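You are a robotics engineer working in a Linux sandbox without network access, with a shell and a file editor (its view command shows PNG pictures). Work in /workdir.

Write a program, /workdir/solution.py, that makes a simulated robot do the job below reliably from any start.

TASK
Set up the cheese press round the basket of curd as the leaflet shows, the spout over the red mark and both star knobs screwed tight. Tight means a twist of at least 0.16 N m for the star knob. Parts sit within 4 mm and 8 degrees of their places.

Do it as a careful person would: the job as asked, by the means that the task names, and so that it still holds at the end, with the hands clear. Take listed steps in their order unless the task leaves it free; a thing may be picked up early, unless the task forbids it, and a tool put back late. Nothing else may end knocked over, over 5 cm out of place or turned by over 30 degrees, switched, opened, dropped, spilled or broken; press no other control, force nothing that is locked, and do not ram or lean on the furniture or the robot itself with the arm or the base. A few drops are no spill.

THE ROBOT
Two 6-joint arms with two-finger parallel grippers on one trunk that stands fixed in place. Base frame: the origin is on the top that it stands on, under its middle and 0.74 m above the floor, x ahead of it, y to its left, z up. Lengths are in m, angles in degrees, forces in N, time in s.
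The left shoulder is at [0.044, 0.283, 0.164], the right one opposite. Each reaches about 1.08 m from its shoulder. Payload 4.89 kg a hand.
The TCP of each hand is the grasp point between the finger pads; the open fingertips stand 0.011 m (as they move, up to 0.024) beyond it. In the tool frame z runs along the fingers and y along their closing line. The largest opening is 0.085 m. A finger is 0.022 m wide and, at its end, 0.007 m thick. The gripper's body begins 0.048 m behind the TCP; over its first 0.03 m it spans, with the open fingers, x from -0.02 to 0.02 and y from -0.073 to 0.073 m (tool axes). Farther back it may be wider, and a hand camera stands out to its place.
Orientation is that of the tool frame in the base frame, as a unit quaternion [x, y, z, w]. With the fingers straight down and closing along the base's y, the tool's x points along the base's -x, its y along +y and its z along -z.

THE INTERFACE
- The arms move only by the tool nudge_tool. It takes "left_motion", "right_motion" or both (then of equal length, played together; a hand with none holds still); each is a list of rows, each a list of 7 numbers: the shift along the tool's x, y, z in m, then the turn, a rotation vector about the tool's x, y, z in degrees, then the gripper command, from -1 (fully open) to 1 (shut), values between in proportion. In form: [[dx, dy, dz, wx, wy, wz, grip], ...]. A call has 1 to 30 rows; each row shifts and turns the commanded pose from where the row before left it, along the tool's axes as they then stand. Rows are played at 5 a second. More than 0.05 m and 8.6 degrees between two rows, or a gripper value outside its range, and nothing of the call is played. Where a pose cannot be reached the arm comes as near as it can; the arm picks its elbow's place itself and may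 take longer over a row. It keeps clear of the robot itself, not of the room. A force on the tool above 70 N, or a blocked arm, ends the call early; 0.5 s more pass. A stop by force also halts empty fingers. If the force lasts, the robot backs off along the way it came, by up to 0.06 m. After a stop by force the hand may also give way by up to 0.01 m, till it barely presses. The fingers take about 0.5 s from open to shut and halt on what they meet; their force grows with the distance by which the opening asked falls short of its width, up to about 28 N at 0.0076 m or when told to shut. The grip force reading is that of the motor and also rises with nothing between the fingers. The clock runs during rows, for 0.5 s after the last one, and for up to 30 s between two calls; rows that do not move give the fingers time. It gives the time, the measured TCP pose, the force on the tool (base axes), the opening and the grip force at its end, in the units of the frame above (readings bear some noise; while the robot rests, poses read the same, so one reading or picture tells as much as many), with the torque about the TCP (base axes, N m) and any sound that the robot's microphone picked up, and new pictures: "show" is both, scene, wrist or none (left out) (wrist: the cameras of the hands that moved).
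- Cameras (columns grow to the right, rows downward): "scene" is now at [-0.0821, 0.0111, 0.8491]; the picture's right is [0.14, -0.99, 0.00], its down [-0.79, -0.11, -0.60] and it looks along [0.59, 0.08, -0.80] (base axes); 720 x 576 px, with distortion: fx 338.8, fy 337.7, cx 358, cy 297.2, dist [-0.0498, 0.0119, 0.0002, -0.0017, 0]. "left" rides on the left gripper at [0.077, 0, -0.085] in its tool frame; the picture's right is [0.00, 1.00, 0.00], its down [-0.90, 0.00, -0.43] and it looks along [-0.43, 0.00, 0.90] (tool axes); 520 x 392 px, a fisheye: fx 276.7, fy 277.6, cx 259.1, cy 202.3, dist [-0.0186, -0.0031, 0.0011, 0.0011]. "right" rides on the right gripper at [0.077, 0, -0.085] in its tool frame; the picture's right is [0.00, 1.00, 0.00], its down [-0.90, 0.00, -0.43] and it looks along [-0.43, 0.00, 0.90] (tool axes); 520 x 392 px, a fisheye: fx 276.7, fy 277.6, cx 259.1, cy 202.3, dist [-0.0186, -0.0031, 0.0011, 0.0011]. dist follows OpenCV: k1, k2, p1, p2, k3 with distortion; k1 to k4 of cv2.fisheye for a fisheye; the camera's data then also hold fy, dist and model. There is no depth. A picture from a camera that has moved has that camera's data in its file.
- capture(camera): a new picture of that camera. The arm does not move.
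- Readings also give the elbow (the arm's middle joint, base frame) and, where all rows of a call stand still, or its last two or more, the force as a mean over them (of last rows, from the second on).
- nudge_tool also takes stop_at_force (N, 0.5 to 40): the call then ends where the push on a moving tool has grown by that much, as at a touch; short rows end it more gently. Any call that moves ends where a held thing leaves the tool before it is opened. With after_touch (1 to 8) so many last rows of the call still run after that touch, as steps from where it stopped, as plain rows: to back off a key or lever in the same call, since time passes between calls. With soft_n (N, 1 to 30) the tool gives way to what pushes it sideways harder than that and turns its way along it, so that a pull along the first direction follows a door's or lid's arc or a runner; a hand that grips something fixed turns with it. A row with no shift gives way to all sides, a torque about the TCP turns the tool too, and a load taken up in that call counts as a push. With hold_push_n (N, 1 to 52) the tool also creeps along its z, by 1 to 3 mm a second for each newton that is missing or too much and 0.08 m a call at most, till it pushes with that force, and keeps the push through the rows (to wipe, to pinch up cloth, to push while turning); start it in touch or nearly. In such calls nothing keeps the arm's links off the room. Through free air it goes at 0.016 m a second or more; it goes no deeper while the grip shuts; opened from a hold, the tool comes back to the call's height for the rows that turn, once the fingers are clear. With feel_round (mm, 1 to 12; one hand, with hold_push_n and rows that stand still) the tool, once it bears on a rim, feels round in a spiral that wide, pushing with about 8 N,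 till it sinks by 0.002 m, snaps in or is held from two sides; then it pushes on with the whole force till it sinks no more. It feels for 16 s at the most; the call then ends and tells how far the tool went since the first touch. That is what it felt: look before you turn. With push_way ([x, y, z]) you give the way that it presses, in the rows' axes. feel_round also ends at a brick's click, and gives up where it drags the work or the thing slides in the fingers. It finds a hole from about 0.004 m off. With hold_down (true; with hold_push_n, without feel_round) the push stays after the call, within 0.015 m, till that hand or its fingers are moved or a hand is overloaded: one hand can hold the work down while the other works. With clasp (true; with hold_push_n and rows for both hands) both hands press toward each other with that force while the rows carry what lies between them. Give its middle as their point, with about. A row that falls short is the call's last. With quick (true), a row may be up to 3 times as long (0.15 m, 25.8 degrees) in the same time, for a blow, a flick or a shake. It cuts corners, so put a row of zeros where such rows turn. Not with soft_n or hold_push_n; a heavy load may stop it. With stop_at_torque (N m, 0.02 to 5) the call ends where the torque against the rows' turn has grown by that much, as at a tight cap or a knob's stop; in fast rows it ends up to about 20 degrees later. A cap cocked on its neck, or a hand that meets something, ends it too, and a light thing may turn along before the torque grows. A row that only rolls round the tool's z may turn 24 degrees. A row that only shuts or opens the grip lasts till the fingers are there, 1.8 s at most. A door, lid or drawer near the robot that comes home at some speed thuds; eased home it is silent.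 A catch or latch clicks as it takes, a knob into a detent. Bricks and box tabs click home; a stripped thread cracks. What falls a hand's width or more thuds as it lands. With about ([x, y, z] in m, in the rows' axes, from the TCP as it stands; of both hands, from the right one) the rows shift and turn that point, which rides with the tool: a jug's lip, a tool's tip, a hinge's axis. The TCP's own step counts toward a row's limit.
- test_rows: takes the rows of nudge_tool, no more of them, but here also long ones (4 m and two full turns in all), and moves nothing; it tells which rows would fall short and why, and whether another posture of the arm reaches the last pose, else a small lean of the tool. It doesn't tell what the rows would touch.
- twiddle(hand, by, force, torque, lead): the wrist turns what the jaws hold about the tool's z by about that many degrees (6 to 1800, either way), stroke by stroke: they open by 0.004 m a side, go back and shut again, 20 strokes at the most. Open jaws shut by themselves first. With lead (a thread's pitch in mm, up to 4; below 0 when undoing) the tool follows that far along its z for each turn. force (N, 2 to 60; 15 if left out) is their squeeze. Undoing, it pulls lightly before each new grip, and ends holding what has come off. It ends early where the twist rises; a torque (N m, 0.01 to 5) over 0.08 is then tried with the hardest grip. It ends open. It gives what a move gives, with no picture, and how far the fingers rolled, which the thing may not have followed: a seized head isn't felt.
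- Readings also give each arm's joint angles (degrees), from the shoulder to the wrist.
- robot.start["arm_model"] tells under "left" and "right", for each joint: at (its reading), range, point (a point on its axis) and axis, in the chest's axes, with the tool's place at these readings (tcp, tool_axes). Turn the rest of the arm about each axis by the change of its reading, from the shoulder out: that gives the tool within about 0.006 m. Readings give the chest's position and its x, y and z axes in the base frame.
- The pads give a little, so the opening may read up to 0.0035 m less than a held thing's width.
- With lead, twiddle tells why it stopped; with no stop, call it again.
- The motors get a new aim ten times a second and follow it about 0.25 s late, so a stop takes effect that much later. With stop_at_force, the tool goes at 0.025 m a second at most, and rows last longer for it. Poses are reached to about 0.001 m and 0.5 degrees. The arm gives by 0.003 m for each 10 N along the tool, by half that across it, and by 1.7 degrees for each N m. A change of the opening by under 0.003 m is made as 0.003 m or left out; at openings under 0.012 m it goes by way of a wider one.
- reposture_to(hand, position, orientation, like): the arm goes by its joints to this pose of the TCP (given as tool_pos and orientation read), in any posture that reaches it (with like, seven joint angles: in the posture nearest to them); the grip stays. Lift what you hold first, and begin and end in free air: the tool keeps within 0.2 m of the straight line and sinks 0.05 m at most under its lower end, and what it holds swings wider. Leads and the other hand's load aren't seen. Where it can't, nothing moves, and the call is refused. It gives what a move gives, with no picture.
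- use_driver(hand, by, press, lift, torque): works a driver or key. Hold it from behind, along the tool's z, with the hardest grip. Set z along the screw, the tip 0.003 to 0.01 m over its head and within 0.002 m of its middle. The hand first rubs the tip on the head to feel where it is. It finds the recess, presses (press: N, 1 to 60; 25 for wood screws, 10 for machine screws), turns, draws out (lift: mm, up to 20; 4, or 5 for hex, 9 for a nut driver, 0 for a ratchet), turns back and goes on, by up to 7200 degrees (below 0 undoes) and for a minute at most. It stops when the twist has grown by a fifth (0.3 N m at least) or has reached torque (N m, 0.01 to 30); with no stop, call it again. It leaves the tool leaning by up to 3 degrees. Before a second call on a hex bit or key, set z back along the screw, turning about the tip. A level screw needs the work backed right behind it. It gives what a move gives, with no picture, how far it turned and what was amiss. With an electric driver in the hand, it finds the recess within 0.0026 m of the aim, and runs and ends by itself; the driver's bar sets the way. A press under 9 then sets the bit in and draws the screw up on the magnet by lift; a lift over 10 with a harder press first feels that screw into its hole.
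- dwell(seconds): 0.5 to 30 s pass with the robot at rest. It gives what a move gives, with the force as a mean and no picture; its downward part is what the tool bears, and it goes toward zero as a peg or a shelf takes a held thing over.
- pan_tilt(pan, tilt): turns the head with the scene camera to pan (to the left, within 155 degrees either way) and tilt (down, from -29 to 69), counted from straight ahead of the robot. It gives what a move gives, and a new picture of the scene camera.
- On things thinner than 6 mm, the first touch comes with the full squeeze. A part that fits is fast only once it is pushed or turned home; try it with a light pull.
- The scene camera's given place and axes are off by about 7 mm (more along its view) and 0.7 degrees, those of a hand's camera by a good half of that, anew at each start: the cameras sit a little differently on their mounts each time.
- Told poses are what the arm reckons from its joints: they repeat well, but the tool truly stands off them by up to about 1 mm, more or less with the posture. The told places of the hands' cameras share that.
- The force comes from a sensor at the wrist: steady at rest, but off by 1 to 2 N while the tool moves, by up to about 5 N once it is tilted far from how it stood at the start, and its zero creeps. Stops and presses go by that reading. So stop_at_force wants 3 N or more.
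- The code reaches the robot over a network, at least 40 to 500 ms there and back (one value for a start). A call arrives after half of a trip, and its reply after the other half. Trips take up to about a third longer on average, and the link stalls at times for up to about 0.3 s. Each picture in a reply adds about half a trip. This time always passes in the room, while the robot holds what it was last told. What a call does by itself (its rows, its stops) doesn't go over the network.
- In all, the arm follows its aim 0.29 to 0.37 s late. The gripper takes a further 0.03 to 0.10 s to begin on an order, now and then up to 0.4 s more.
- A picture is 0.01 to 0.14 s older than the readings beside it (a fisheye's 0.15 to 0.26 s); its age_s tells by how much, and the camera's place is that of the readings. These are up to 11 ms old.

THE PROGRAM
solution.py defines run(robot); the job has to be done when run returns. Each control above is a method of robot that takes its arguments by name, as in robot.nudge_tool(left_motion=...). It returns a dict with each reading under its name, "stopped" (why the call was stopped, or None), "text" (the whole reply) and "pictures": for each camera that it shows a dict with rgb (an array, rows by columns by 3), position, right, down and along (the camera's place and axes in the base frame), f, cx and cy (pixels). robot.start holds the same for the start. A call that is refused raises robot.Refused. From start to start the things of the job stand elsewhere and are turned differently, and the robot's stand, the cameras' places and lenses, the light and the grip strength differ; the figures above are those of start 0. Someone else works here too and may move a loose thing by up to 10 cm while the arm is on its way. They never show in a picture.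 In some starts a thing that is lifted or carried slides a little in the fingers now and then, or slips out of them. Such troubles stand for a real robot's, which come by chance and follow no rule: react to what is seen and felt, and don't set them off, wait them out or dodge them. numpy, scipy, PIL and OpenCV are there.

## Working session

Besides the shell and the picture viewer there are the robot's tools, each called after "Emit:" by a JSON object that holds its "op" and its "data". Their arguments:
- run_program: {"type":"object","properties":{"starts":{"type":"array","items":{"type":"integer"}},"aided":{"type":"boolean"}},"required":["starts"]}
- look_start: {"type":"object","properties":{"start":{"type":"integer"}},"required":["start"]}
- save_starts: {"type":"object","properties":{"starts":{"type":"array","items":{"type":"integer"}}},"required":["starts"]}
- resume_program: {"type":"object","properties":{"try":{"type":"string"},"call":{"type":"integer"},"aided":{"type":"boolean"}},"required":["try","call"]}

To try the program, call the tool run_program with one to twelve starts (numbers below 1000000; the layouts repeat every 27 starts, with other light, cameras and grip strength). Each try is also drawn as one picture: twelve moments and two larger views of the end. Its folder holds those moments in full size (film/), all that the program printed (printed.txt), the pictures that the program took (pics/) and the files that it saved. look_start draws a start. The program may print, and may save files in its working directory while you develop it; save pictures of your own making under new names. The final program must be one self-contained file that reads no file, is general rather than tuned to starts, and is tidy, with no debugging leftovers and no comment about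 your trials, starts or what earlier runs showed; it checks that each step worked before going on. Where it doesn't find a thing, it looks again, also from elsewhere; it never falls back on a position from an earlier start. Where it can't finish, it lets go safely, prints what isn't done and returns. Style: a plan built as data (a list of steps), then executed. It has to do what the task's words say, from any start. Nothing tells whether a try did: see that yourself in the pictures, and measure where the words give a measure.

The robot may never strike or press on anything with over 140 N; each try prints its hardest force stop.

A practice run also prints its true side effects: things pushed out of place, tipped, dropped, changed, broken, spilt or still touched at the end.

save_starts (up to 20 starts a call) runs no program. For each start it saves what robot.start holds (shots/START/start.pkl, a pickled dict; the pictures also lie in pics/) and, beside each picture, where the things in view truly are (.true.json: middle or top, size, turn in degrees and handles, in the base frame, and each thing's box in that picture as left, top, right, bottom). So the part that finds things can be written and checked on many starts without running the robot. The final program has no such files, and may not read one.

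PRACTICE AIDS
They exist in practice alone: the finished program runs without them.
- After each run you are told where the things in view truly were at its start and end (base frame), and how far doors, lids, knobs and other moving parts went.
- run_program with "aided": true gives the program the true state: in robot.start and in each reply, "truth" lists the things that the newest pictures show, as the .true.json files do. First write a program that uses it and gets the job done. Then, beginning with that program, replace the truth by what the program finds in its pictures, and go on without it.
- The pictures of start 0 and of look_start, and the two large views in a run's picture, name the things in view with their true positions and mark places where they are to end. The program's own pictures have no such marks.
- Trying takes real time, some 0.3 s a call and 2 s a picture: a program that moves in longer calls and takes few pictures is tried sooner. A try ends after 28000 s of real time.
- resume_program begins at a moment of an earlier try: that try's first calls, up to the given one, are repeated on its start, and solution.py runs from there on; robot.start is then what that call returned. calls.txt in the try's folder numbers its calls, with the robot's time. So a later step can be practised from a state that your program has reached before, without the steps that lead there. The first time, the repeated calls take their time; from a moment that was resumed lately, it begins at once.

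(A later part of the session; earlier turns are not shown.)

Emit:
{"op": "run_program", "data": {"starts": [1,2,3,4,0,25], "aided": true}}

```text
start 1: the program ran to its end; ended at 2401 s after 1159 calls; force stops 0; side effects: none; picture: runs/021_start1/film.png
truly, at the start (base frame, m): cheese press base middle [0.415, -0.006, 0.096], turned 36.0 degrees; whey pan middle [0.206, -0.283, 0.027], turned 124.0 degrees; curd basket middle [0.108, -0.168, 0.061], turned 34.0 degrees; pressing disc middle [0.642, 0.119, 0.039], turned 41.0 degrees; pressing block middle [0.576, 0.194, 0.041], turned 41.0 degrees; cross bar middle [0.684, 0.268, 0.034], turned 131.0 degrees; thrust collar middle [0.236, -0.142, 0.025], turned 34.0 degrees; thrust collar middle [0.196, -0.084, 0.025], turned 34.0 degrees; star knob middle [0.497, 0.238, 0.028], turned 41.0 degrees; star knob middle [0.55, 0.284, 0.028], turned 41.0 degrees; cheese press right board middle [0.627, 0.219, 0.012], turned 41.0 degrees; cheese press leaflet middle [0.213, 0.244, 0.133], turned 46.0 degrees
truly, at the end (base frame, m): cheese press base middle [0.432, -0.032, 0.096], turned 19.0 degrees; whey pan middle [0.436, -0.046, 0.038], turned 18.0 degrees; curd basket middle [0.431, -0.032, 0.076], turned -5.0 degrees; pressing disc middle [0.43, -0.032, 0.104], turned -4.0 degrees; pressing block middle [0.43, -0.033, 0.118], turned 31.0 degrees; cross bar middle [0.432, -0.031, 0.153], turned -162.0 degrees; thrust collar middle [0.341, -0.062, 0.172], turned 26.0 degrees; thrust collar middle [0.522, -0.002, 0.172], turned -2.0 degrees; star knob middle [0.522, -0.002, 0.201], turned -136.0 degrees; star knob middle [0.341, -0.062, 0.194], turned 136.0 degrees; cheese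 press leaflet middle [0.213, 0.244, 0.133], turned 46.0 degrees
48 2383]    r nudge 1  [0.3415, -0.0635, 0.2157] F [0.1, 0.0, 0.1] Mz 0.0 gap 0.0556   
[1149 2385] > carry_out second star knob screwed down
[1150 2386]    r nudge 1  [0.3422, -0.0647, 0.2608] F [0.7, 0.2, 0.5] Mz -0.03 gap 0.0556   
[1152 2390]       T cheese press base [0.432, -0.032, 0.096] 19.0 0 [0.0, 0.191]
[1152 2390]       T whey pan [0.436, -0.046, 0.038] 18.0 0 [0.027, 0.049]
[1152 2390]       T curd basket [0.431, -0.032, 0.076] -5.0 0 [0.031, 0.121]
[1152 2390]       T pressing disc [0.43, -0.032, 0.104] -4.0 0 [0.081, 0.127]
[1152 2390]       T pressing block [0.43, -0.033, 0.118] 31.0 0 [0.093, 0.143]
[1152 2390]       T cross bar [0.432, -0.031, 0.153] -162.0 0 [0.143, 0.163]
[1152 2390]       T thrust collar [0.341, -0.062, 0.172] 26.0 0 [0.163, 0.181]
[1152 2390]       T thrust collar [0.522, -0.002, 0.172] -2.0 0 [0.163, 0.181]
[1152 2390]       T star knob [0.522, -0.002, 0.201] -136.0 0 [0.189, 0.213]
[1152 2390]       T star knob [0.341, -0.062, 0.194] 136.0 0 [0.182, 0.206]
[1152 2390]     fit press 1 (0.4232,-0.0094,-0.0000,y32.5,t0.0) d [ 8.1 -1.1 -0. ] q0.14 s0.43  
[1152 2390]     find press ['(0.4313,-0.0321,-0.0000,y18.6,t0.0)q0.47 s0.67']
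[1152 2390]     fit press 1 (0.4313,-0.0321,-0.0000,y18.6,t0.0) d [-0.  0. -0.] q0.37 s0.53  
second star knob screwed down: the press is not to be seen
[1153 2392]    r nudge 1  [0.4916, 0.0502, 0.2656] F [0.1, -0.6, 0.7] Mz -0.01 gap 0.0556   
[1155 2394]     fit press 1 (0.4224,-0.0081,-0.0000,y34.1,t0.0) d [ 7.4  0.2 -0. ] q0.07 s0.36  
[1155 2394]     find press []
[1155 2394]     fit press 1 (0.4310,-0.0319,-0.0000,y18.6,t0.0) d [-0.   0.1 -0. ] q0.37 s0.53  
second star knob screwed down: the press is not to be seen
[1156 2395]    r nudge 1  [0.4925, 0.0501, 0.2657] F [0.1, -0.7, 1.1] Mz -0.01 gap 0.0556   
[1158 2398]     fit press 1 (0.4228,-0.0079,0.0000,y34.3,t0.0) d [7.7 0.4 0. ] q0.10 s0.35  
[1158 2398]     find press ['(0.4312,-0.0320,-0.0000,y18.6,t0.0)q0.47 s0.66']
[1158 2398]     fit press 1 (0.4312,-0.0320,-0.0000,y18.6,t0.0) d [-0.  0. -0.] q0.38 s0.53  
second star knob screwed down: the press is not to be seen
[1158 2398] > carry_out leaflet back in its place
[1158 2398] > slide_leaflet (0.2138,0.2447,0.0000,y45.0,t0.0)
[1158 2398] > carry_out hands clear
[1159 2401]    parked right (0.3298,-0.1238,0.4516,y-152.3,t0.2) [ 28.3 -13.1  86.   72.8  90.2   0.6]
Not done: second star knob screwed down; first star knob tight; second star knob tight
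[1159 2401] real 3498 cpu 29

start 2: the program ran to its end; ended at 301 s after 182 calls; force stops 0; side effects: none; picture: runs/021_start2/film.png
truly, at the start (base frame, m): cheese press base middle [0.379, 0.037, 0.096], turned 50.0 degrees; whey pan middle [0.202, -0.234, 0.027], turned 143.0 degrees; curd basket middle [0.073, -0.156, 0.061], turned 53.0 degrees; pressing disc middle [0.582, 0.154, 0.039], turned 42.0 degrees; pressing block middle [0.515, 0.228, 0.041], turned 42.0 degrees; cross bar middle [0.622, 0.304, 0.034], turned 132.0 degrees; thrust collar middle [0.185, -0.09, 0.025], turned 53.0 degrees; thrust collar middle [0.129, -0.048, 0.025], turned 53.0 degrees; star knob middle [0.436, 0.271, 0.028], turned 42.0 degrees; star knob middle [0.488, 0.318, 0.028], turned 42.0 degrees; cheese press leaflet middle [0.155, 0.244, 0.133], turned 49.0 degrees; cheese press right board middle [0.566, 0.254, 0.012], turned 42.0 degrees
truly, at the end (base frame, m): cheese press base middle [0.379, 0.037, 0.096], turned 50.0 degrees; whey pan middle [0.392, 0.027, 0.038], turned 50.0 degrees; curd basket middle [0.381, 0.037, 0.076], turned 46.0 degrees; pressing disc middle [0.582, 0.154, 0.039], turned 42.0 degrees; pressing block middle [0.515, 0.228, 0.041], turned 42.0 degrees; cross bar middle [0.622, 0.304, 0.034], turned 132.0 degrees; thrust collar middle [0.185, -0.09, 0.025], turned 53.0 degrees; thrust collar middle [0.129, -0.048, 0.025], turned 53.0 degrees; star knob middle [0.436, 0.271, 0.028], turned 42.0 degrees; star knob middle [0.488, 0.318, 0.028], turned 42.0 degrees
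,y4.5,t0.0) d [ 0.1  0.1 -0.3] q0.88 s0.98  
[166 277]    r nudge 9 {'stop_at_force': 4.0} [0.5818, 0.1545, 0.0638] F [0.4, -0.1, 0.6] Mz 0.02 gap 0.0359   
[167 278]     fit pressing disc 1 (0.5818,0.1544,0.0155,y4.6,t0.0) d [ 0.1  0.  -0.1] q0.47 s0.75  
[168 279]    r nudge 1  [0.582, 0.1545, 0.064] F [-0.1, -0.2, 0.6] Mz 0.01 gap 0.0359   
pressing disc into the basket: the pressing disc is not where it was
[171 283]     find pressing disc ['(0.5819,0.1540,0.0159,y0.5,t0.0)q0.88 s1.00', '(0.4009,0.1257,0.0160,y0.0,t0.0)q0.45 s0.69']
[171 283]    loose collar(129,-48,16) collar(185,-90,16) bar(621,304,24) knob(488,317,16) knob(436,271,16) block(515,228,16) disc(582,154,16)
[171 283] > take right pressing disc (0.5819,0.1540,0.0649,y-149.5,t0.0) lean 0 spin 300 score 0.055
[172 284]    r nudge 1  [0.5813, 0.155, 0.2796] F [-0.5, 0.1, -0.3] Mz 0.01 gap 0.0359   
[174 286]    loose collar(129,-48,16) collar(185,-90,16) bar(621,304,24) knob(488,317,16) knob(436,271,16) block(515,228,16) disc(582,154,16)
[174 286]     fit pressing disc 1 (0.5817,0.1540,0.0158,y1.4,t0.0) d [-0.2 -0.  -0.1] q0.92 s1.00  
[176 289]     fit pressing disc 2 (0.5817,0.1540,0.0156,y2.9,t0.0) d [ 0.   0.  -0.4] q0.84 s0.98  
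[176 289]     fit pressing disc 2 (0.5882,0.1544,0.0001,y1.1,t0.0) d [ 2.6 -2.   0.1] q0.32 s1.00  
[176 289]     fit pressing disc 2 (0.5823,0.1543,0.0143,y3.1,t0.0) d [ 0.5  0.3 -1.2] q0.87 s0.98  
[176 289]     fit pressing disc 2 (0.5818,0.1541,0.0152,y4.2,t0.0) d [ 0.1  0.1 -0.3] q0.86 s0.99  
[178 292]    r nudge 9 {'stop_at_force': 4.0} [0.5825, 0.1542, 0.0651] F [-0.9, -0.3, 0.1] Mz 0.02 gap 0.0359   
[179 293]     fit pressing disc 1 (0.5817,0.1543,0.0155,y4.4,t0.0) d [-0.2  0.3 -0.1] q0.47 s0.75  
[180 294]    r nudge 1  [0.5825, 0.1542, 0.0652] F [-0.6, -0.4, 0.5] Mz 0.02 gap 0.0359   
pressing disc into the basket: the pressing disc is not where it was
[181 296] > carry_out leaflet back in its place
[181 296] > slide_leaflet (0.1550,0.2456,0.0000,y48.5,t0.0)
[181 296] > carry_out hands clear
[182 301]    parked right (0.3284,-0.1240,0.4496,y-151.9,t0.3) [ 28.3 -13.5  86.6  73.3  90.2   0.2]
Not done: pressing disc into the basket; pressing block over the disc's peg; cross bar over both rods; first thrust collar onto its rod; second thrust collar onto its rod; first star knob onto its rod; second star knob onto its rod; first star knob screwed down; second star knob screwed down; first star knob tight; second star knob tight
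[182 301] real 346 cpu 15

start 3: the program ran to its end; ended at 1208 s after 555 calls; force stops 0; side effects: none; picture: runs/021_start3/film.png
truly, at the start (base frame, m): cheese press base middle [0.342, 0.04, 0.096], turned 45.0 degrees; whey pan middle [0.191, -0.253, 0.027], turned 130.0 degrees; curd basket middle [0.084, -0.148, 0.061], turned 40.0 degrees; pressing disc middle [0.581, 0.149, 0.039], turned 50.0 degrees; pressing block middle [0.505, 0.214, 0.041], turned 50.0 degrees; cross bar middle [0.601, 0.303, 0.034], turned 140.0 degrees; thrust collar middle [0.208, -0.109, 0.025], turned 40.0 degrees; thrust collar middle [0.163, -0.056, 0.025], turned 40.0 degrees; star knob middle [0.421, 0.246, 0.028], turned 50.0 degrees; star knob middle [0.467, 0.299, 0.028], turned 50.0 degrees; cheese press leaflet middle [0.172, 0.257, 0.133], turned 48.0 degrees; cheese press right board middle [0.553, 0.246, 0.012], turned 50.0 degrees
truly, at the end (base frame, m): cheese press base middle [0.343, 0.037, 0.096], turned 45.0 degrees; whey pan middle [0.353, 0.025, 0.038], turned 45.0 degrees; curd basket middle [0.342, 0.036, 0.076], turned 28.0 degrees; pressing disc middle [0.342, 0.035, 0.104], turned 26.0 degrees; pressing block middle [0.341, 0.036, 0.118], turned 62.0 degrees; cross bar middle [0.342, 0.037, 0.153], turned -134.0 degrees; thrust collar middle [0.409, 0.105, 0.172], turned 56.0 degrees; thrust collar middle [0.276, -0.03, 0.172], turned 25.0 degrees; star knob middle [0.276, -0.03, 0.194], turned -162.0 degrees; star knob middle [0.409, 0.105, 0.194], turned 52.0 degrees; cheese press leaflet middle [0.172, 0.257, 0.133], turned 48.0 degrees
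,-0.0000,y45.0,t0.0) d [-2.  -2.7 -0. ] q0.77 s0.42  
[533 1174]     fit star knob 1 (0.2719,-0.0337,0.1830,y50.4,t0.0) d [-0.6 -1.3  0. ] q0.27 s1.00  
[533 1174]     fit star knob 1 (0.2744,-0.0317,0.1828,y78.7,t0.0) d [ 1.9  0.7 -0.2] q0.85 s1.00  
[533 1174]     fit star knob 1 (0.2744,-0.0317,0.1828,y79.0,t0.0) d [ 1.9  0.7 -0.2] q0.85 s1.00  
[533 1174]     fit star knob 1 (0.2744,-0.0317,0.1828,y78.8,t0.0) d [ 1.9  0.7 -0.2] q0.88 s1.00  
[535 1179]    r nudge 10 {'stop_at_force': 4.0} [0.2723, -0.032, 0.2123] F [0.4, 0.6, 1.1] Mz 0.0 gap 0.0552   
[536 1180]    r nudge 3  [0.2724, -0.0319, 0.2125] F [0.4, 0.9, 1.0] Mz 0.01 gap 0.0552   
[537 1181]    r nudge 1  [0.2722, -0.0316, 0.2128] F [-0.1, 2.7, 1.9] Mz 0.02 gap 0.0349   
[538 1182]    r nudge 3  [0.2722, -0.0316, 0.2128] F [0.0, 3.0, 1.9] Mz 0.02 gap 0.0349   
[540 1185]    r nudge 3  [0.2722, -0.0315, 0.2128] F [1.2, 6.2, 0.7] Mz 0.32 gap 0.0349   
[541 1186]    r nudge 1  [0.2722, -0.0315, 0.2127] F [1.2, 1.0, 0.5] Mz 0.0 gap 0.0552   
[542 1188] > carry_out second star knob tight
[543 1188]    r nudge 1  [0.2723, -0.0322, 0.2576] F [0.7, 1.4, 0.1] Mz -0.03 gap 0.0552   
[545 1192]     fit press 1 (0.3417,0.0374,-0.0001,y45.0,t0.0) d [ 2.1  2.6 -0.1] q0.86 s0.34  
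[545 1192]     fit star knob 1 (0.4086,0.1030,0.1818,y53.4,t0.0) d [-0.4 -1.6 -0.2] q0.96 s1.00  
[545 1192]     fit star knob 1 (0.4086,0.1030,0.1818,y53.5,t0.0) d [-0.4 -1.6 -0.2] q0.98 s1.00  
[545 1192]     fit star knob 1 (0.4086,0.1029,0.1818,y53.5,t0.0) d [-0.4 -1.6 -0.2] q0.96 s1.00  
[545 1192]     fit star knob 1 (0.4086,0.1030,0.1818,y113.5,t0.0) d [-0.4 -1.6 -0.2] q0.98 s1.00  
[547 1196]    r nudge 10 {'stop_at_force': 4.0} [0.408, 0.1047, 0.2104] F [0.6, 0.8, 0.8] Mz 0.01 gap 0.0552   
[548 1197]    r nudge 3  [0.408, 0.1047, 0.2106] F [0.5, 0.8, 1.0] Mz 0.0 gap 0.0552   
[549 1199]    r nudge 1  [0.4091, 0.1042, 0.211] F [3.4, -2.8, 0.7] Mz 0.03 gap 0.0349   
[550 1200]    r nudge 3  [0.4091, 0.1042, 0.211] F [3.7, -2.6, 1.0] Mz 0.04 gap 0.0349   
[552 1202]    r nudge 3  [0.4091, 0.1042, 0.211] F [3.5, -2.5, 1.0] Mz 0.29 gap 0.0349   
[553 1204]    r nudge 1  [0.4091, 0.1042, 0.2109] F [0.8, 1.0, 0.9] Mz -0.01 gap 0.0552   
[554 1205] > carry_out leaflet back in its place
[554 1205] > slide_leaflet (0.1766,0.2552,0.0000,y48.8,t0.0)
[554 1205] > carry_out hands clear
[555 1208]    parked right (0.2812,-0.0872,0.4494,y-143.2,t0.3) [ 36.7 -13.6  86.7  73.4  89.9  -0.1]
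The press is set up.
[555 1208] real 1649 cpu 19

start 4: the program ran to its end; ended at 2002 s after 862 calls; force stops 0; side effects: none; picture: runs/021_start4/film.png
truly, at the start (base frame, m): cheese press base middle [0.423, -0.005, 0.096], turned 47.0 degrees; whey pan middle [0.208, -0.28, 0.027], turned 129.0 degrees; curd basket middle [0.102, -0.173, 0.061], turned 39.0 degrees; pressing disc middle [0.639, 0.135, 0.039], turned 47.0 degrees; pressing block middle [0.566, 0.203, 0.041], turned 47.0 degrees; cross bar middle [0.665, 0.288, 0.034], turned 137.0 degrees; thrust collar middle [0.227, -0.136, 0.025], turned 39.0 degrees; thrust collar middle [0.183, -0.082, 0.025], turned 39.0 degrees; star knob middle [0.483, 0.239, 0.028], turned 47.0 degrees; star knob middle [0.531, 0.29, 0.028], turned 47.0 degrees; cheese press right board middle [0.614, 0.233, 0.012], turned 47.0 degrees
truly, at the end (base frame, m): cheese press base middle [0.424, -0.002, 0.096], turned 49.0 degrees; whey pan middle [0.435, -0.012, 0.038], turned 48.0 degrees; curd basket middle [0.424, -0.001, 0.076], turned 55.0 degrees; pressing disc middle [0.424, -0.001, 0.104], turned 31.0 degrees; pressing block middle [0.424, -0.001, 0.118], turned 63.0 degrees; cross bar middle [0.424, -0.002, 0.153], turned -132.0 degrees; thrust collar middle [0.361, -0.074, 0.172], turned 16.0 degrees; thrust collar middle [0.486, 0.068, 0.172], turned 5.0 degrees; star knob middle [0.361, -0.074, 0.201], turned -121.0 degrees; star knob middle [0.487, 0.068, 0.193], turned -132.0 degrees; cheese press leaflet middle [0.19, 0.213, 0.133], turned 48.0 degrees
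b ['(0.8754,0.4150,-0.0000,y43.0,t0.0)q0.50 s1.00']
[813 1863]    loose 
[815 1868]     find star knob ['(0.8177,0.4202,0.0160,y41.7,t0.0)q0.54 s1.00']
[815 1868]    loose 
[817 1873]     find star knob []
[817 1873]    loose 
[819 1878]     find star knob []
[819 1878]    loose 
[821 1883]     find star knob []
[821 1883]    loose 
[823 1888]     find star knob []
[823 1888]    loose 
[825 1894]     find star knob ['(0.4472,0.1206,0.0160,y23.5,t0.0)q0.50 s0.75', '(0.3131,0.2404,0.0160,y-4.4,t0.0)q0.48 s1.00']
[825 1894]    loose 
[827 1899]     find star knob []
[827 1899]    loose 
[830 1908]     find star knob []
[830 1908]    loose 
[832 1913]     find star knob []
[832 1913]    loose 
[835 1923]     find star knob ['(0.7926,0.4912,0.0000,y-2.0,t0.0)q0.52 s1.00', '(0.7224,0.5870,0.0160,y-5.9,t0.0)q0.46 s1.00', '(0.7528,0.5811,-0.0000,y6.8,t0.0)q0.46 s1.00']
[835 1923]    loose 
[837 1928]     find star knob ['(0.7787,0.4587,0.0160,y38.2,t0.0)q0.54 s1.00', '(0.7448,0.5608,0.0160,y26.8,t0.0)q0.54 s1.00', '(0.7241,0.5924,0.0160,y7.2,t0.0)q0.46 s1.00']
[837 1928]    loose 
[839 1932]     find star knob []
[839 1932]    loose 
[841 1937]     find star knob []
[841 1937]    loose 
[843 1945]     find star knob ['(0.5209,-0.1338,0.0000,y9.6,t0.0)q0.92 s0.27']
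[843 1945]    loose 
[845 1950]     find star knob []
[845 1950]    loose 
[847 1958]     find star knob ['(0.5389,0.0349,0.0000,y15.4,t0.0)q0.64 s0.52', '(0.7594,0.3322,0.0160,y43.3,t0.0)q0.92 s0.25']
[847 1958]    loose 
[849 1963]     find star knob []
[849 1963]    loose 
[851 1971]     find star knob []
[851 1971]    loose 
[853 1976]     find star knob []
[853 1976]    loose 
[855 1984]     find star knob ['(0.9270,0.3658,-0.0000,y-13.5,t0.0)q0.54 s1.00']
[855 1984]    loose 
[857 1989]     find star knob ['(0.8209,0.4180,0.0160,y41.9,t0.0)q0.48 s1.00']
[857 1989]    loose 
[859 1994]     find star knob []
[859 1994]    loose 
[861 1998]     find star knob ['(0.4231,0.0623,0.0160,y-30.9,t0.0)q0.48 s1.00']
[861 1998]    loose 
second star knob onto its rod: no star knob is to be seen
[861 1998] > carry_out leaflet back in its place
[861 1998] > slide_leaflet (0.1897,0.2137,0.0000,y47.2,t0.0)
[861 1998] > carry_out hands clear
[862 2002]    parked right (0.3808,-0.1811,0.4500,y-163.0,t0.1) [ 17.1 -13.4  86.4  73.   89.9   0. ]
Not done: second star knob onto its rod; first star knob screwed down; second star knob screwed down; first star knob tight; second star knob tight
[862 2002] real 2419 cpu 58

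start 0: the program ran to its end; ended at 1095 s after 601 calls; force stops 0; side effects: none; picture: runs/021_start0/film.png
truly, at the start (base frame, m): cheese press base middle [0.482, 0.093, 0.096], turned 92.0 degrees; whey pan middle [0.621, -0.223, 0.027], turned 179.0 degrees; curd basket middle [0.47, -0.235, 0.061], turned 89.0 degrees; pressing disc middle [0.631, 0.346, 0.039], turned 100.0 degrees; pressing block middle [0.533, 0.328, 0.041], turned 100.0 degrees; cross bar middle [0.525, 0.459, 0.034], turned -170.0 degrees; thrust collar middle [0.523, -0.116, 0.025], turned 89.0 degrees; thrust collar middle [0.453, -0.114, 0.025], turned 89.0 degrees; star knob middle [0.454, 0.284, 0.028], turned 100.0 degrees; star knob middle [0.442, 0.353, 0.028], turned 100.0 degrees; cheese press left board middle [0.551, -0.192, 0.014], turned 89.0 degrees; cheese press leaflet middle [0.202, 0.122, 0.133], turned 101.0 degrees; cheese press right board middle [0.538, 0.385, 0.012], turned 100.0 degrees
truly, at the end (base frame, m): cheese press base middle [0.483, 0.091, 0.096], turned 94.0 degrees; whey pan middle [0.499, 0.091, 0.038], turned 94.0 degrees; curd basket middle [0.484, 0.09, 0.076], turned 155.0 degrees; pressing disc middle [0.485, 0.09, 0.104], turned 70.0 degrees; pressing block middle [0.485, 0.091, 0.118], turned 78.0 degrees; cross bar middle [0.483, 0.091, 0.153], turned 94.0 degrees; thrust collar middle [0.489, -0.003, 0.172], turned 91.0 degrees; thrust collar middle [0.475, 0.186, 0.172], turned 90.0 degrees; star knob middle [0.464, 0.285, 0.028], turned 99.0 degrees; star knob middle [0.49, -0.003, 0.193], turned 180.0 degrees; cheese press leaflet middle [0.203, 0.121, 0.133], turned 101.0 degrees
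,t0.0) lean 0 spin 30 score 0.053 
[580 1046]       T star knob [0.49, -0.004, 0.247] 94.0 0 [0.235, 0.259]
[580 1046]     fit star knob 1 (0.4888,-0.0050,0.2346,y33.4,t0.1) d [-0.5 -0.8 -0. ] q0.66 s0.79  
[580 1046]     fit star knob 1 (0.4908,-0.0037,0.2345,y32.3,t12.5) d [ 1.5  0.5 -0.1] q0.57 s0.83  
[580 1046]     fit press 1 (0.4836,0.0901,0.0002,y94.1,t0.0) d [0.  0.1 0.2] q0.67 s0.45  
[582 1052]    l nudge 4 {'stop_at_force': 6} [0.4887, -0.0041, 0.233] F [-0.7, -0.9, 1.9] Mz 0.01 gap 0.0344 TOUCH  
[583 1052] > put_back left star knob (0.4635,0.2840,0.0457,y-141.4,t0.0) lean 0 spin 30 score 0.053
[585 1062]    l nudge 24 {'stop_at_force': 4.0} [0.4634, 0.2849, 0.046] F [-0.5, -1.2, 1.3] Mz -0.01 gap 0.0344 TOUCH  
[586 1063]    l nudge 1  [0.4634, 0.2849, 0.0459] F [-0.5, -0.9, 1.0] Mz -0.01 gap 0.0552   
first star knob onto its rod: the star knob met something over its place
[587 1064] > carry_out leaflet back in its place
[587 1064] > slide_leaflet (0.2057,0.1222,0.0000,y100.8,t0.0)
[588 1066]    l nudge 1  [0.463, 0.2847, 0.0908] F [-0.8, -1.1, 0.3] Mz -0.03 gap 0.0504   
[589 1069]    parked right (0.3531,-0.3532,0.4495,y166.3,t0.3) [-13.7 -27.   94.6  67.4  89.9   0. ]
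[592 1077]     fit leaflet 1 (0.2344,-0.0333,0.0000,y100.9,t0.0) d [ 0. -0.  0.] q0.00 s0.00  
[592 1077]     find leaflet ['(0.2344,-0.0334,0.0001,y100.9,t0.0)q0.81 s0.68']
[594 1081]    l nudge 10 {'stop_at_force': 4.0} [0.1796, -0.0438, 0.2634] F [-3.3, 2.0, 5.5] Mz -0.41 gap 0.0504   
[595 1082]    l nudge 1  [0.1786, -0.0439, 0.2634] F [-3.5, 1.8, 4.9] Mz -0.35 gap 0.0032   
[596 1089]    l nudge 30 {'stop_at_force': 10} [0.1533, 0.1028, 0.2646] F [-4.0, 1.7, 5.2] Mz -0.5 gap 0.0032   
[597 1090]    l nudge 2 {'stop_at_force': 10} [0.1522, 0.1123, 0.2645] F [-3.3, 1.0, 5.2] Mz -0.4 gap 0.0032   
[598 1091]    l nudge 1  [0.1509, 0.1122, 0.2654] F [-3.8, 1.6, 5.3] Mz -0.48 gap 0.0504   
[600 1092]       T cheese press leaflet [0.203, 0.121, 0.133] 101.0 0 [0.0, 0.265]
[600 1092]     fit leaflet 1 (0.2055,0.1228,0.0000,y100.7,t0.0) d [ 0. -0.  0.] q0.00 s0.00  
[600 1092]     find leaflet ['(0.2051,0.1221,0.0001,y100.5,t0.0)q0.78 s0.63']
[600 1092] > carry_out hands clear
[601 1095]    parked left (0.1537,0.0304,0.4505,y123.1,t0.3) [ 56.8 -13.2  86.2  72.9  89.8  -0.1]
Not done: first star knob onto its rod; second star knob onto its rod; first star knob screwed down; second star knob screwed down; first star knob tight; second star knob tight
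[601 1095] real 1477 cpu 28

start 25: the program ran to its end; ended at 101 s after 36 calls; force stops 0; side effects: none; picture: runs/021_start25/film.png
truly, at the start (base frame, m): cheese press base middle [0.533, -0.333, 0.096], turned 79.0 degrees; whey pan middle [0.601, -0.66, 0.027], turned -179.0 degrees; curd basket middle [0.452, -0.678, 0.061], turned 91.0 degrees; pressing disc middle [0.623, -0.056, 0.039], turned 99.0 degrees; pressing block middle [0.524, -0.072, 0.041], turned 99.0 degrees; cross bar middle [0.517, 0.059, 0.034], turned -171.0 degrees; thrust collar middle [0.499, -0.557, 0.025], turned 91.0 degrees; thrust collar middle [0.429, -0.559, 0.025], turned 91.0 degrees; star knob middle [0.445, -0.116, 0.028], turned 99.0 degrees; star knob middle [0.434, -0.047, 0.028], turned 99.0 degrees; cheese press right board middle [0.53, -0.015, 0.012], turned 99.0 degrees
truly, at the end (base frame, m): cheese press base middle [0.533, -0.333, 0.096], turned 79.0 degrees; whey pan middle [0.601, -0.66, 0.027], turned -179.0 degrees; curd basket middle [0.452, -0.678, 0.061], turned 91.0 degrees; pressing disc middle [0.623, -0.056, 0.039], turned 99.0 degrees; pressing block middle [0.524, -0.072, 0.041], turned 99.0 degrees; cross bar middle [0.517, 0.059, 0.034], turned -171.0 degrees; thrust collar middle [0.499, -0.557, 0.025], turned 91.0 degrees; thrust collar middle [0.429, -0.559, 0.025], turned 91.0 degrees; star knob middle [0.445, -0.116, 0.028], turned 99.0 degrees; star knob middle [0.434, -0.047, 0.028], turned 99.0 degrees; cheese press leaflet middle [0.233, -0.335, 0.133], turned 90.0 degrees; blue t-shirt middle [0.286, 0.381, 0.035], its own corners (two of the hem, then the upper outer ends) [[0.312, 0.407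, 0.006], [0.3, 0.348, 0.005], [0.313, 0.287, 0.005], [0.243, 0.427, 0.005]], the middle of its top edge [0.273, 0.369, 0.061], 20% lying open
1,-0.4360,-0.0000,y89.8,t0.0)q0.48 s1.00']
[19 47]     find star knob ['(0.2930,-0.4222,-0.0000,y10.7,t0.0)q0.56 s1.00']
[19 47]    loose collar(429,-558,16) collar(499,-557,16) pan(601,-675,16) basket(452,-678,16)
[21 52]     find pressing disc ['(0.6227,-0.0560,0.0159,y0.5,t0.0)q0.98 s1.00']
[21 52]     find pressing block ['(0.5242,-0.0721,0.0160,y0.2,t0.0)q1.00 s1.00']
[21 52]     find cross bar ['(0.5179,0.0585,0.0240,y9.4,t0.0)q1.00 s1.00', '(0.5757,0.0680,0.0240,y9.4,t0.0)q0.57 s0.93']
[21 52]     find star knob ['(0.4348,-0.0468,0.0160,y38.6,t0.0)q0.98 s1.00', '(0.4427,-0.1156,0.0000,y40.5,t0.0)q1.00 s1.00']
[21 52]    loose collar(429,-558,16) collar(499,-557,16) pan(601,-675,16) basket(452,-678,16) block(524,-72,16) bar(518,58,24) knob(443,-116,0) disc(623,-56,16) knob(435,-47,16)
[21 52] > carry_out make room for the arms
[21 52] > slide_leaflet (0.2321,-0.0141,0.0000,y90.2,t0.0)
[22 66]    r nudge 1  [0.5825, -0.0686, 0.2801] F [0.1, -0.2, -0.1] Mz 0.0 gap 0.05   
[24 71]     fit leaflet 1 (0.2334,-0.3341,0.0000,y90.2,t0.0) d [0. 0. 0.] q0.00 s0.00  
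[24 71]     find leaflet []
make room for the arms: the leaflet is not to be seen
[24 71] > slide_leaflet (0.2321,-0.0141,0.0000,y90.2,t0.0)
[25 83]    r nudge 1  [0.1632, -0.3038, 0.2928] F [-1.7, 0.5, 2.8] Mz 0.11 gap 0.05   
[27 84]     fit leaflet 1 (0.2334,-0.3341,0.0000,y90.2,t0.0) d [0. 0. 0.] q0.00 s0.00  
[27 84]     find leaflet []
make room for the arms: the leaflet is not to be seen
[27 84] > slide_leaflet (0.2321,-0.0141,0.0000,y90.2,t0.0)
[28 96]    r nudge 1  [0.1614, -0.3029, 0.2918] F [-1.2, 0.4, 2.9] Mz 0.08 gap 0.05   
[30 97]     fit leaflet 1 (0.2334,-0.3341,0.0000,y90.2,t0.0) d [0. 0. 0.] q0.00 s0.00  
[30 97]     find leaflet []
make room for the arms: the leaflet is not to be seen
[30 97] > carry_out leaflet back in its place
[30 97] > slide_leaflet (0.2334,-0.3341,0.0000,y90.2,t0.0)
[30 97] > carry_out hands clear
[31 101]    parked right (0.3213,-0.1168,0.4512,y-150.5,t0.4) [ 29.8 -13.4  86.3  73.2  90.2   0.3]
Not done: make room for the arms; whey pan into the recess, its spout over the red mark; curd basket onto the pan; pressing disc into the basket; pressing block over the disc's peg; cross bar over both rods; first thrust collar onto its rod; second thrust collar onto its rod; first star knob onto its rod; second star knob onto its rod; first star knob screwed down; second star knob screwed down; first star knob tight; second star knob tight
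[31 101] real 142 cpu 41
```

```bash
cd /workdir/runs && for s in 1 3 4 0; do echo "=== $s"; grep -v '^\[' 021_start$s/printed.txt | cut -c1-150 | uniq -c; grep 'carry_out' 021_start$s/printed.txt | cut -c1-70 | tr '\n' ';' | sed 's/> carry_out//g'; echo; done
```

```text
=== 1
      2 first star knob onto its rod: the star knob does not go in
      1 first star knob onto its rod: the star knob is not where it was
      4 second star knob onto its rod: the star knob does not go in
      3 second star knob screwed down: the press is not to be seen
      1 Not done: second star knob screwed down; first star knob tight; second star knob tight
[0 0]  find the press;[14 28]  find the parts;[20 48]  make room for the arms;[20 48]  whey pan into the recess, its spout over the red m;[42 103]  curd basket onto the pan;[63 150]  pressing disc into the basket;[83 194]  pressing block over the disc's peg;[103 238]  cross bar over both rods;[123 280]  first thrust collar onto its rod;[145 325]  second thrust collar onto its rod;[176 379]  first star knob onto its rod;[547 1068]  second star knob onto its rod;[1139 2197]  first star knob screwed down;[1149 2385]  second star knob screwed down;[1158 2398]  leaflet back in its place;[1158 2398]  hands clear;
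=== 3
      1 pressing disc into the basket: the pressing disc is not where it was
      1 pressing disc into the basket: the right arm did not arrive (stopped in row 6 (right hand): the held thing left the tool; the commanded pose is now th
      2 first star knob onto its rod: the star knob does not go in
      1 The press is set up.
[0 0]  find the press;[14 27]  find the parts;[20 46]  make room for the arms;[20 46]  whey pan into the recess, its spout over the red m;[68 127]  curd basket onto the pan;[89 170]  pressing disc into the basket;[134 246]  pressing block over the disc's peg;[154 285]  cross bar over both rods;[174 324]  first thrust collar onto its rod;[196 363]  second thrust collar onto its rod;[217 397]  first star knob onto its rod;[483 796]  second star knob onto its rod;[510 845]  first star knob screwed down;[520 1006]  second star knob screwed down;[530 1170]  first star knob tight;[542 1188]  second star knob tight;[554 1205]  leaflet back in its place;[554 1205]  hands clear;
=== 4
      1 curd basket onto the pan: the curd basket is not where it was
      1 cross bar over both rods: the cross bar is not to be seen in the fingers
      1 first star knob onto its rod: the star knob does not go in
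      1 second star knob onto its rod: the star knob does not sit in its place
      1 second star knob onto its rod: the right arm did not arrive (it fell short)
      1 second star knob onto its rod: the star knob cannot be reached
      1 second star knob onto its rod: the right arm did not arrive (it fell short)
      4 second star knob onto its rod: no star knob is to be seen
      1 second star knob onto its rod: the star knob cannot be reached
      1 second star knob onto its rod: no star knob is to be seen
      1 Not done: second star knob onto its rod; first star knob screwed down; second star knob screwed down; first star knob tight; second star knob tight
[0 0]  find the press;[14 28]  find the parts;[20 48]  make room for the arms;[20 48]  whey pan into the recess, its spout over the red m;[42 101]  curd basket onto the pan;[70 158]  pressing disc into the basket;[90 201]  pressing block over the disc's peg;[113 246]  cross bar over both rods;[153 329]  first thrust collar onto its rod;[173 367]  second thrust collar onto its rod;[196 407]  first star knob onto its rod;[393 806]  second star knob onto its rod;[861 1998]  leaflet back in its place;[861 1998]  hands clear;
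=== 0
      1 pressing disc into the basket: the pressing disc is not where it was
      1 first star knob onto its rod: the star knob does not go in
      1 first star knob onto its rod: the star knob does not sit in its place
      4 first star knob onto its rod: the left arm finds no clear way
      1 first star knob onto its rod: the star knob is not where it was
      3 first star knob onto its rod: the star knob met something over its place
      1 Not done: first star knob onto its rod; second star knob onto its rod; first star knob screwed down; second star knob screwed down; first star knob ti
[0 0]  find the press;[14 26]  find the parts;[20 45]  make room for the arms;[31 73]  whey pan into the recess, its spout over the red m;[53 121]  curd basket onto the pan;[75 164]  pressing disc into the basket;[113 235]  pressing block over the disc's peg;[133 272]  cross bar over both rods;[155 312]  first thrust collar onto its rod;[210 382]  second thrust collar onto its rod;[233 418]  first star knob onto its rod;[587 1064]  leaflet back in its place;[600 1092]  hands clear;
```

```bash
cd /workdir/runs && awk '/carry_out first star knob onto/{f=1} f' 021_start3/printed.txt | grep -v 'settle\|fit press\| T [^s]' | cut -c1-170 | head -120
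```

```text
[217 397] > carry_out first star knob onto its rod
[217 397] > take right star knob (0.4665,0.2981,0.0460,y-130.9,t0.0) lean 0 spin 90 score 0.055
[218 399]    r nudge 1  [0.4087, 0.1079, 0.2354] F [0.4, 0.3, 0.1] Mz -0.01 gap 0.0548   
[220 402]    loose knob(467,298,16) knob(421,246,16)
[220 402]     fit star knob 1 (0.4657,0.2990,0.0160,y-10.6,t0.0) d [-0.8  1.  -0. ] q0.98 s1.00  
[222 404]     fit star knob 2 (0.4655,0.2987,0.0156,y-10.7,t0.0) d [-0.2 -0.3 -0.4] q0.98 s1.00  
[222 404]     fit star knob 2 (0.4686,0.3040,0.0002,y-10.9,t0.0) d [-0.1  1.1  0.2] q0.44 s1.00  
[222 404]     fit star knob 2 (0.4659,0.2992,0.0143,y-10.7,t0.0) d [ 0.4  0.5 -1.3] q0.97 s1.00  
[222 404]     fit star knob 2 (0.4656,0.2989,0.0153,y-10.7,t0.0) d [ 0.1  0.1 -0.3] q0.97 s1.00  
[224 408]    r nudge 9 {'stop_at_force': 4.0} [0.4654, 0.2988, 0.0454] F [0.4, 0.8, -0.2] Mz 0.01 gap 0.0548   
[225 409]     fit star knob 1 (0.4655,0.2989,0.0155,y-10.9,t0.0) d [-0.1  0.1 -0.2] q0.97 s0.60  
[226 411]    r nudge 1  [0.4654, 0.2989, 0.0458] F [-0.2, 0.7, 0.2] Mz 0.01 gap 0.0344   
[227 413] > insert right star knob (0.4655,0.2989,0.0456,y-130.9,t0.0) lean 0 spin 90 score 0.055 
[229 418]       T star knob [0.274, -0.026, 0.248] 105.0 0 [0.236, 0.261]
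[229 418]     fit star knob 1 (0.2740,-0.0263,0.2356,y44.7,t0.3) d [-0.  0.  0.] q0.80 s0.42  
[229 418]     fit star knob 1 (0.2754,-0.0275,0.2320,y43.9,t2.9) d [ 1.3 -1.1 -3.6] q0.65 s0.48  
[231 423]    r nudge 4 {'stop_at_force': 6} [0.275, -0.0285, 0.2293] F [0.4, 0.4, 0.0] Mz 0.01 gap 0.0344   
[232 424]       T star knob [0.274, -0.029, 0.212] -164.0 0 [0.2, 0.224]
[232 424]     fit star knob 1 (0.2750,-0.0280,0.1991,y135.2,t0.0) d [ 0.2  0.7 -0. ] q0.60 s0.42  
[232 424]     fit star knob 1 (0.2727,-0.0289,0.1894,y135.3,t4.1) d [-2.1 -0.3 -9.7] q0.76 s0.44  
[234 426]    r nudge 4 {'stop_at_force': 4.0} [0.2742, -0.0287, 0.2275] F [0.4, 0.3, 0.2] Mz 0.01 gap 0.0344   
[236 429]    r nudge 1 {'stop_at_force': 6} [0.2741, -0.0285, 0.2394] F [0.7, 0.5, -0.5] Mz -0.01 gap 0.0344   
[237 430]       T star knob [0.275, -0.028, 0.222] -164.0 4 [0.208, 0.235]
[237 430]     fit star knob 1 (0.2748,-0.0284,0.1995,y135.3,t0.1) d [ 0.1 -0.4  0. ] q0.86 s0.44  
[237 430]     fit star knob 1 (0.2744,-0.0285,0.1998,y135.1,t1.0) d [-0.3 -0.5  0.3] q0.81 s0.44  
[239 432]    r nudge 4 {'stop_at_force': 4.0} [0.2732, -0.0285, 0.228] F [1.3, -0.4, 0.4] Mz 0.02 gap 0.0344   
[241 434]    r nudge 1 {'stop_at_force': 6} [0.2742, -0.0275, 0.239] F [0.3, 0.0, -0.5] Mz 0.01 gap 0.0344   
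[242 435]       T star knob [0.274, -0.028, 0.222] -164.0 4 [0.208, 0.235]
[242 435]     fit star knob 1 (0.2745,-0.0276,0.1990,y135.3,t0.3) d [-0.5  0.1 -0. ] q0.81 s0.44  
[242 435]     fit star knob 1 (0.2742,-0.0276,0.1993,y135.0,t0.7) d [-0.7  0.1  0.3] q0.81 s0.44  
[244 438]    r nudge 4 {'stop_at_force': 4.0} [0.276, -0.0277, 0.2276] F [0.4, 0.3, 0.6] Mz 0.02 gap 0.0344   
[246 440]    r nudge 1 {'stop_at_force': 6} [0.274, -0.0276, 0.2393] F [0.5, 0.0, -0.4] Mz 0.0 gap 0.0344   
[247 441]       T star knob [0.274, -0.027, 0.222] -164.0 4 [0.208, 0.235]
[247 441]     fit star knob 1 (0.2745,-0.0273,0.1994,y135.6,t0.2) d [0.1 0.3 0. ] q0.86 s0.44  
[247 441]     fit star knob 1 (0.2743,-0.0272,0.1993,y135.6,t0.2) d [-0.   0.3 -0.1] q0.90 s0.44  
[249 443]    r nudge 4 {'stop_at_force': 4.0} [0.2735, -0.0264, 0.2282] F [0.0, 0.0, -0.4] Mz 0.02 gap 0.0344   
[251 446]    r nudge 1 {'stop_at_force': 6} [0.2745, -0.0285, 0.2384] F [0.2, 0.6, 0.1] Mz 0.0 gap 0.0344   
[252 446]       T star knob [0.275, -0.028, 0.221] -164.0 4 [0.207, 0.235]
[252 446]     fit star knob 1 (0.2749,-0.0284,0.1985,y135.1,t0.1) d [ 0.1 -0.3  0. ] q0.81 s0.44  
[252 446]     fit star knob 1 (0.2745,-0.0285,0.1988,y134.8,t1.0) d [-0.3 -0.4  0.3] q0.81 s0.44  
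[255 450]    r nudge 4 {'stop_at_force': 4.0} [0.2723, -0.0274, 0.227] F [0.6, -0.1, 0.0] Mz 0.02 gap 0.0344   
[257 452]    r nudge 1 {'stop_at_force': 6} [0.2738, -0.0285, 0.2389] F [0.6, 0.2, -0.7] Mz 0.0 gap 0.0344   
[258 453]     fit star knob 1 (0.2747,-0.0283,0.1990,y135.5,t0.2) d [0.3 0.1 0. ] q0.76 s0.44  
[258 453]     fit star knob 1 (0.2743,-0.0283,0.1992,y135.4,t0.8) d [-0.1  0.1  0.2] q0.81 s0.44  
[260 456]    r nudge 4 {'stop_at_force': 4.0} [0.2721, -0.0294, 0.2274] F [0.1, 0.3, 0.1] Mz 0.01 gap 0.0344   
[262 458]    r nudge 1 {'stop_at_force': 6} [0.274, -0.0284, 0.2391] F [0.3, 0.0, -0.6] Mz 0.0 gap 0.0344   
[263 459]     fit star knob 1 (0.2746,-0.0282,0.1992,y135.6,t0.2) d [-0.2  0.  -0. ] q0.81 s0.44  
[263 459]     fit star knob 1 (0.2741,-0.0283,0.1995,y135.4,t1.0) d [-0.7 -0.   0.3] q0.81 s0.44  
[265 461]    r nudge 4 {'stop_at_force': 4.0} [0.2744, -0.03, 0.2276] F [0.3, 0.6, 0.1] Mz 0.02 gap 0.0344   
[267 463]    r nudge 1 {'stop_at_force': 6} [0.274, -0.028, 0.2389] F [-0.1, 0.4, -0.3] Mz -0.01 gap 0.0344   
[268 464]     fit star knob 1 (0.2746,-0.0279,0.1990,y135.6,t0.3) d [ 0.1 -0.1 -0. ] q0.81 s0.44  
[268 464]     fit star knob 1 (0.2743,-0.0280,0.1992,y135.4,t0.7) d [-0.2 -0.2  0.2] q0.81 s0.44  
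[270 467]    r nudge 4 {'stop_at_force': 4.0} [0.2759, -0.0282, 0.2282] F [0.3, 0.2, 0.4] Mz 0.02 gap 0.0344   
[272 469]    r nudge 1 {'stop_at_force': 6} [0.274, -0.0288, 0.2388] F [0.3, -0.1, -0.2] Mz 0.0 gap 0.0344   
[273 470]       T star knob [0.274, -0.029, 0.221] -164.0 4 [0.208, 0.235]
[273 470]     fit star knob 1 (0.2746,-0.0288,0.1987,y135.6,t0.3) d [-0.2  0.1 -0. ] q0.86 s0.44  
[273 470]     fit star knob 1 (0.2742,-0.0288,0.1991,y135.5,t0.9) d [-0.5  0.   0.3] q0.81 s0.44  
[275 472]    r nudge 4 {'stop_at_force': 4.0} [0.2771, -0.0259, 0.2274] F [0.5, -0.2, 0.1] Mz 0.03 gap 0.0344   
[277 475]    r nudge 1 {'stop_at_force': 6} [0.2738, -0.0276, 0.2389] F [0.0, -0.1, 0.0] Mz 0.0 gap 0.0344   
[278 476]     fit star knob 1 (0.2745,-0.0277,0.1990,y135.1,t0.3) d [ 0.2 -0.1  0. ] q0.86 s0.44  
[278 476]     fit star knob 1 (0.2742,-0.0277,0.1994,y134.8,t0.9) d [-0.2 -0.1  0.4] q0.81 s0.44  
[280 478]    r nudge 4 {'stop_at_force': 4.0} [0.2745, -0.0243, 0.2278] F [0.8, 0.0, 0.0] Mz 0.02 gap 0.0344   
[282 480]    r nudge 1 {'stop_at_force': 6} [0.2741, -0.0277, 0.2389] F [0.2, 0.4, 0.1] Mz 0.01 gap 0.0344   
[283 481]       T star knob [0.274, -0.028, 0.221] -164.0 4 [0.208, 0.235]
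[283 481]     fit star knob 1 (0.2745,-0.0279,0.1989,y135.6,t0.3) d [-0.1 -0.1 -0. ] q0.77 s0.46  
[283 481]     fit star knob 1 (0.2742,-0.0280,0.1990,y135.5,t0.8) d [-0.5 -0.1  0.1] q0.77 s0.46  
[285 484]    r nudge 4 {'stop_at_force': 4.0} [0.2723, -0.025, 0.2283] F [0.7, 0.4, -0.3] Mz 0.02 gap 0.0344   
[287 486]    r nudge 1 {'stop_at_force': 6} [0.274, -0.0281, 0.2384] F [0.6, 0.4, 0.1] Mz 0.0 gap 0.0344   
[288 487]     fit star knob 1 (0.2741,-0.0279,0.1984,y135.6,t0.2) d [-0.3 -0.  -0. ] q0.77 s0.46  
[288 487]     fit star knob 1 (0.2738,-0.0279,0.1990,y135.3,t0.9) d [-0.6 -0.   0.5] q0.81 s0.44  
[290 489]    r nudge 4 {'stop_at_force': 4.0} [0.2708, -0.026, 0.2283] F [0.2, 0.1, 0.2] Mz 0.01 gap 0.0344   
[292 492]    r nudge 1 {'stop_at_force': 6} [0.2744, -0.0281, 0.2394] F [0.0, 0.0, -0.6] Mz -0.01 gap 0.0344   
[293 493]     fit star knob 1 (0.2748,-0.0274,0.1992,y135.3,t0.2) d [0.5 0.3 0. ] q0.77 s0.46  
[293 493]     fit star knob 1 (0.2744,-0.0275,0.1989,y135.2,t0.7) d [ 0.1  0.2 -0.2] q0.82 s0.46  
[295 495]    r nudge 4 {'stop_at_force': 4.0} [0.2699, -0.0296, 0.2283] F [0.4, 0.3, 0.0] Mz 0.02 gap 0.0344   
[297 497]    r nudge 1 {'stop_at_force': 6} [0.2734, -0.0276, 0.2387] F [-0.2, 0.0, -0.1] Mz 0.01 gap 0.0344   
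[298 498]     fit star knob 1 (0.2739,-0.0274,0.1987,y135.2,t0.2) d [-0.  -0.2 -0. ] q0.86 s0.44  
[298 498]     fit star knob 1 (0.2736,-0.0275,0.1987,y135.1,t0.6) d [-0.3 -0.3 -0.1] q0.90 s0.44  
[300 501]    r nudge 4 {'stop_at_force': 4.0} [0.2711, -0.0308, 0.228] F [0.4, 0.0, -0.3] Mz 0.02 gap 0.0344   
[302 503]    r nudge 1 {'stop_at_force': 6} [0.2741, -0.0289, 0.2387] F [0.3, 0.1, 0.0] Mz 0.01 gap 0.0344   
[303 504]       T star knob [0.275, -0.029, 0.221] -164.0 4 [0.207, 0.235]
[303 504]     fit star knob 1 (0.2748,-0.0288,0.1987,y135.2,t0.4) d [-0.2  0.2 -0. ] q0.77 s0.46  
[303 504]     fit star knob 1 (0.2745,-0.0288,0.1988,y135.1,t0.4) d [-0.4  0.1  0.1] q0.77 s0.46  
[305 506]    r nudge 4 {'stop_at_force': 4.0} [0.2733, -0.032, 0.2292] F [0.4, 0.3, 0.1] Mz 0.02 gap 0.0344   
[305 506] > start_thread
[306 513]    r nudge 30 {'hold_push_n': 4} [0.2747, -0.0321, 0.2189] F [-1.1, 0.7, 2.3] Mz 0.0 gap 0.0344   
[307 516]    r nudge 9 {'hold_push_n': 4} [0.2735, -0.0321, 0.2182] F [-0.5, 0.2, 4.4] Mz 0.03 gap 0.0344   
[308 517]    r nudge 3  [0.2736, -0.0321, 0.2182] F [-0.1, -0.2, 4.2] Mz 0.02 gap 0.0344   
[309 519]    r nudge 8 {'stop_at_force': 5} [0.2743, -0.0325, 0.2244] F [0.2, -0.2, -0.3] Mz 0.0 gap 0.0344   
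[314 532]    r nudge 1 {'stop_at_force': 6} [0.2745, -0.0279, 0.239] F [0.3, -0.5, -0.1] Mz 0.01 gap 0.0344   
[315 532]       T star knob [0.275, -0.028, 0.224] -165.0 1 [0.211, 0.236]
[315 532]     fit star knob 1 (0.2751,-0.0276,0.1991,y135.1,t0.4) d [ 0. -0.  0.] q0.90 s0.44  
[315 532]     fit star knob 1 (0.2750,-0.0275,0.2006,y135.0,t0.9) d [-0.   0.   1.6] q0.90 s0.44  
[317 535]    r nudge 4 {'stop_at_force': 4.0} [0.2754, -0.0313, 0.2279] F [0.3, 0.2, -0.4] Mz 0.03 gap 0.0344   
[319 537]    r nudge 1 {'stop_at_force': 6} [0.2743, -0.0282, 0.2392] F [0.1, 0.0, -0.3] Mz 0.0 gap 0.0344   
[320 538]     fit star knob 1 (0.2749,-0.0281,0.1993,y134.9,t0.4) d [-0.1  0.   0. ] q0.90 s0.44  
[320 538]     fit star knob 1 (0.2748,-0.0280,0.2009,y134.8,t1.2) d [-0.2  0.1  1.6] q0.90 s0.42  
[322 541]    r nudge 4 {'stop_at_force': 4.0} [0.2777, -0.0295, 0.2281] F [0.0, -0.2, -0.1] Mz 0.03 gap 0.0344   
[324 543]    r nudge 1 {'stop_at_force': 6} [0.2745, -0.028, 0.2394] F [-0.1, 0.3, -0.2] Mz 0.0 gap 0.0344   
[325 544]     fit star knob 1 (0.2750,-0.0278,0.1996,y135.4,t0.3) d [-0.  -0.2  0. ] q0.90 s0.44  
[325 544]     fit star knob 1 (0.2745,-0.0278,0.2015,y135.2,t2.4) d [-0.5 -0.3  1.9] q0.90 s0.44  
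[327 546]    r nudge 4 {'stop_at_force': 4.0} [0.2778, -0.0273, 0.2286] F [0.4, 0.2, 0.2] Mz 0.02 gap 0.0344   
[329 549] > put_back right star knob (0.4655,0.2989,0.0456,y-130.9,t0.0) lean 0 spin 90 score 0.055
[331 560]    r nudge 25 {'stop_at_force': 4.0} [0.4637, 0.2972, 0.0537] F [0.0, 0.6, -0.3] Mz 0.02 gap 0.0344   
[332 562]    r nudge 1  [0.4637, 0.2972, 0.0537] F [0.0, 0.3, 0.2] Mz 0.02 gap 0.0552   
first star knob onto its rod: the star knob does not go in
[333 563] > take right star knob (0.4655,0.2989,0.0456,y-130.9,t0.0) lean 0 spin 90 score 0.055
[334 564]    r nudge 1  [0.4636, 0.2972, 0.098] F [0.5, 0.1, -0.4] Mz -0.02 gap 0.0552   
[336 566]       T star knob [0.466, 0.299, 0.028] 49.0 0 [0.016, 0.04]
[336 566]    loose knob(421,246,16) knob(466,299,16)
[336 566]     fit star knob 1 (0.4648,0.2994,0.0156,y-11.2,t0.0) d [-0.8  0.4 -0. ] q0.98 s1.00  
[338 569]     fit star knob 2 (0.4646,0.2992,0.0157,y-11.1,t0.0) d [-0.1 -0.  -0.3] q0.98 s1.00  
[338 569]     fit star knob 2 (0.4680,0.3041,0.0002,y-11.0,t0.0) d [0.4 1.  0.2] q0.47 s1.00  
[338 569]     fit star knob 2 (0.4649,0.2995,0.0148,y-11.0,t0.0) d [ 0.2  0.3 -0.9] q0.98 s1.00  
[338 569]     fit star knob 2 (0.4647,0.2993,0.0155,y-11.1,t0.0) d [ 0.1  0.1 -0.2] q0.98 s1.00  
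[340 572]    r nudge 9 {'stop_at_force': 4.0} [0.4643, 0.2994, 0.0452] F [0.8, 0.3, -0.1] Mz 0.02 gap 0.0552   
[341 573]     fit star knob 1 (0.4648,0.2993,0.0155,y-11.7,t0.0) d [ 0.1 -0.  -0.2] q0.97 s0.60  
[342 575]    r nudge 1  [0.4643, 0.2994, 0.0456] F [1.1, 0.1, -0.1] Mz 0.03 gap 0.0344   
[343 577] > insert right star knob (0.4648,0.2993,0.0457,y-131.7,t0.0) lean 0 spin 90 score 0.055 
[345 582]       T star knob [0.274, -0.027, 0.247] 105.0 0 [0.235, 0.259]
```

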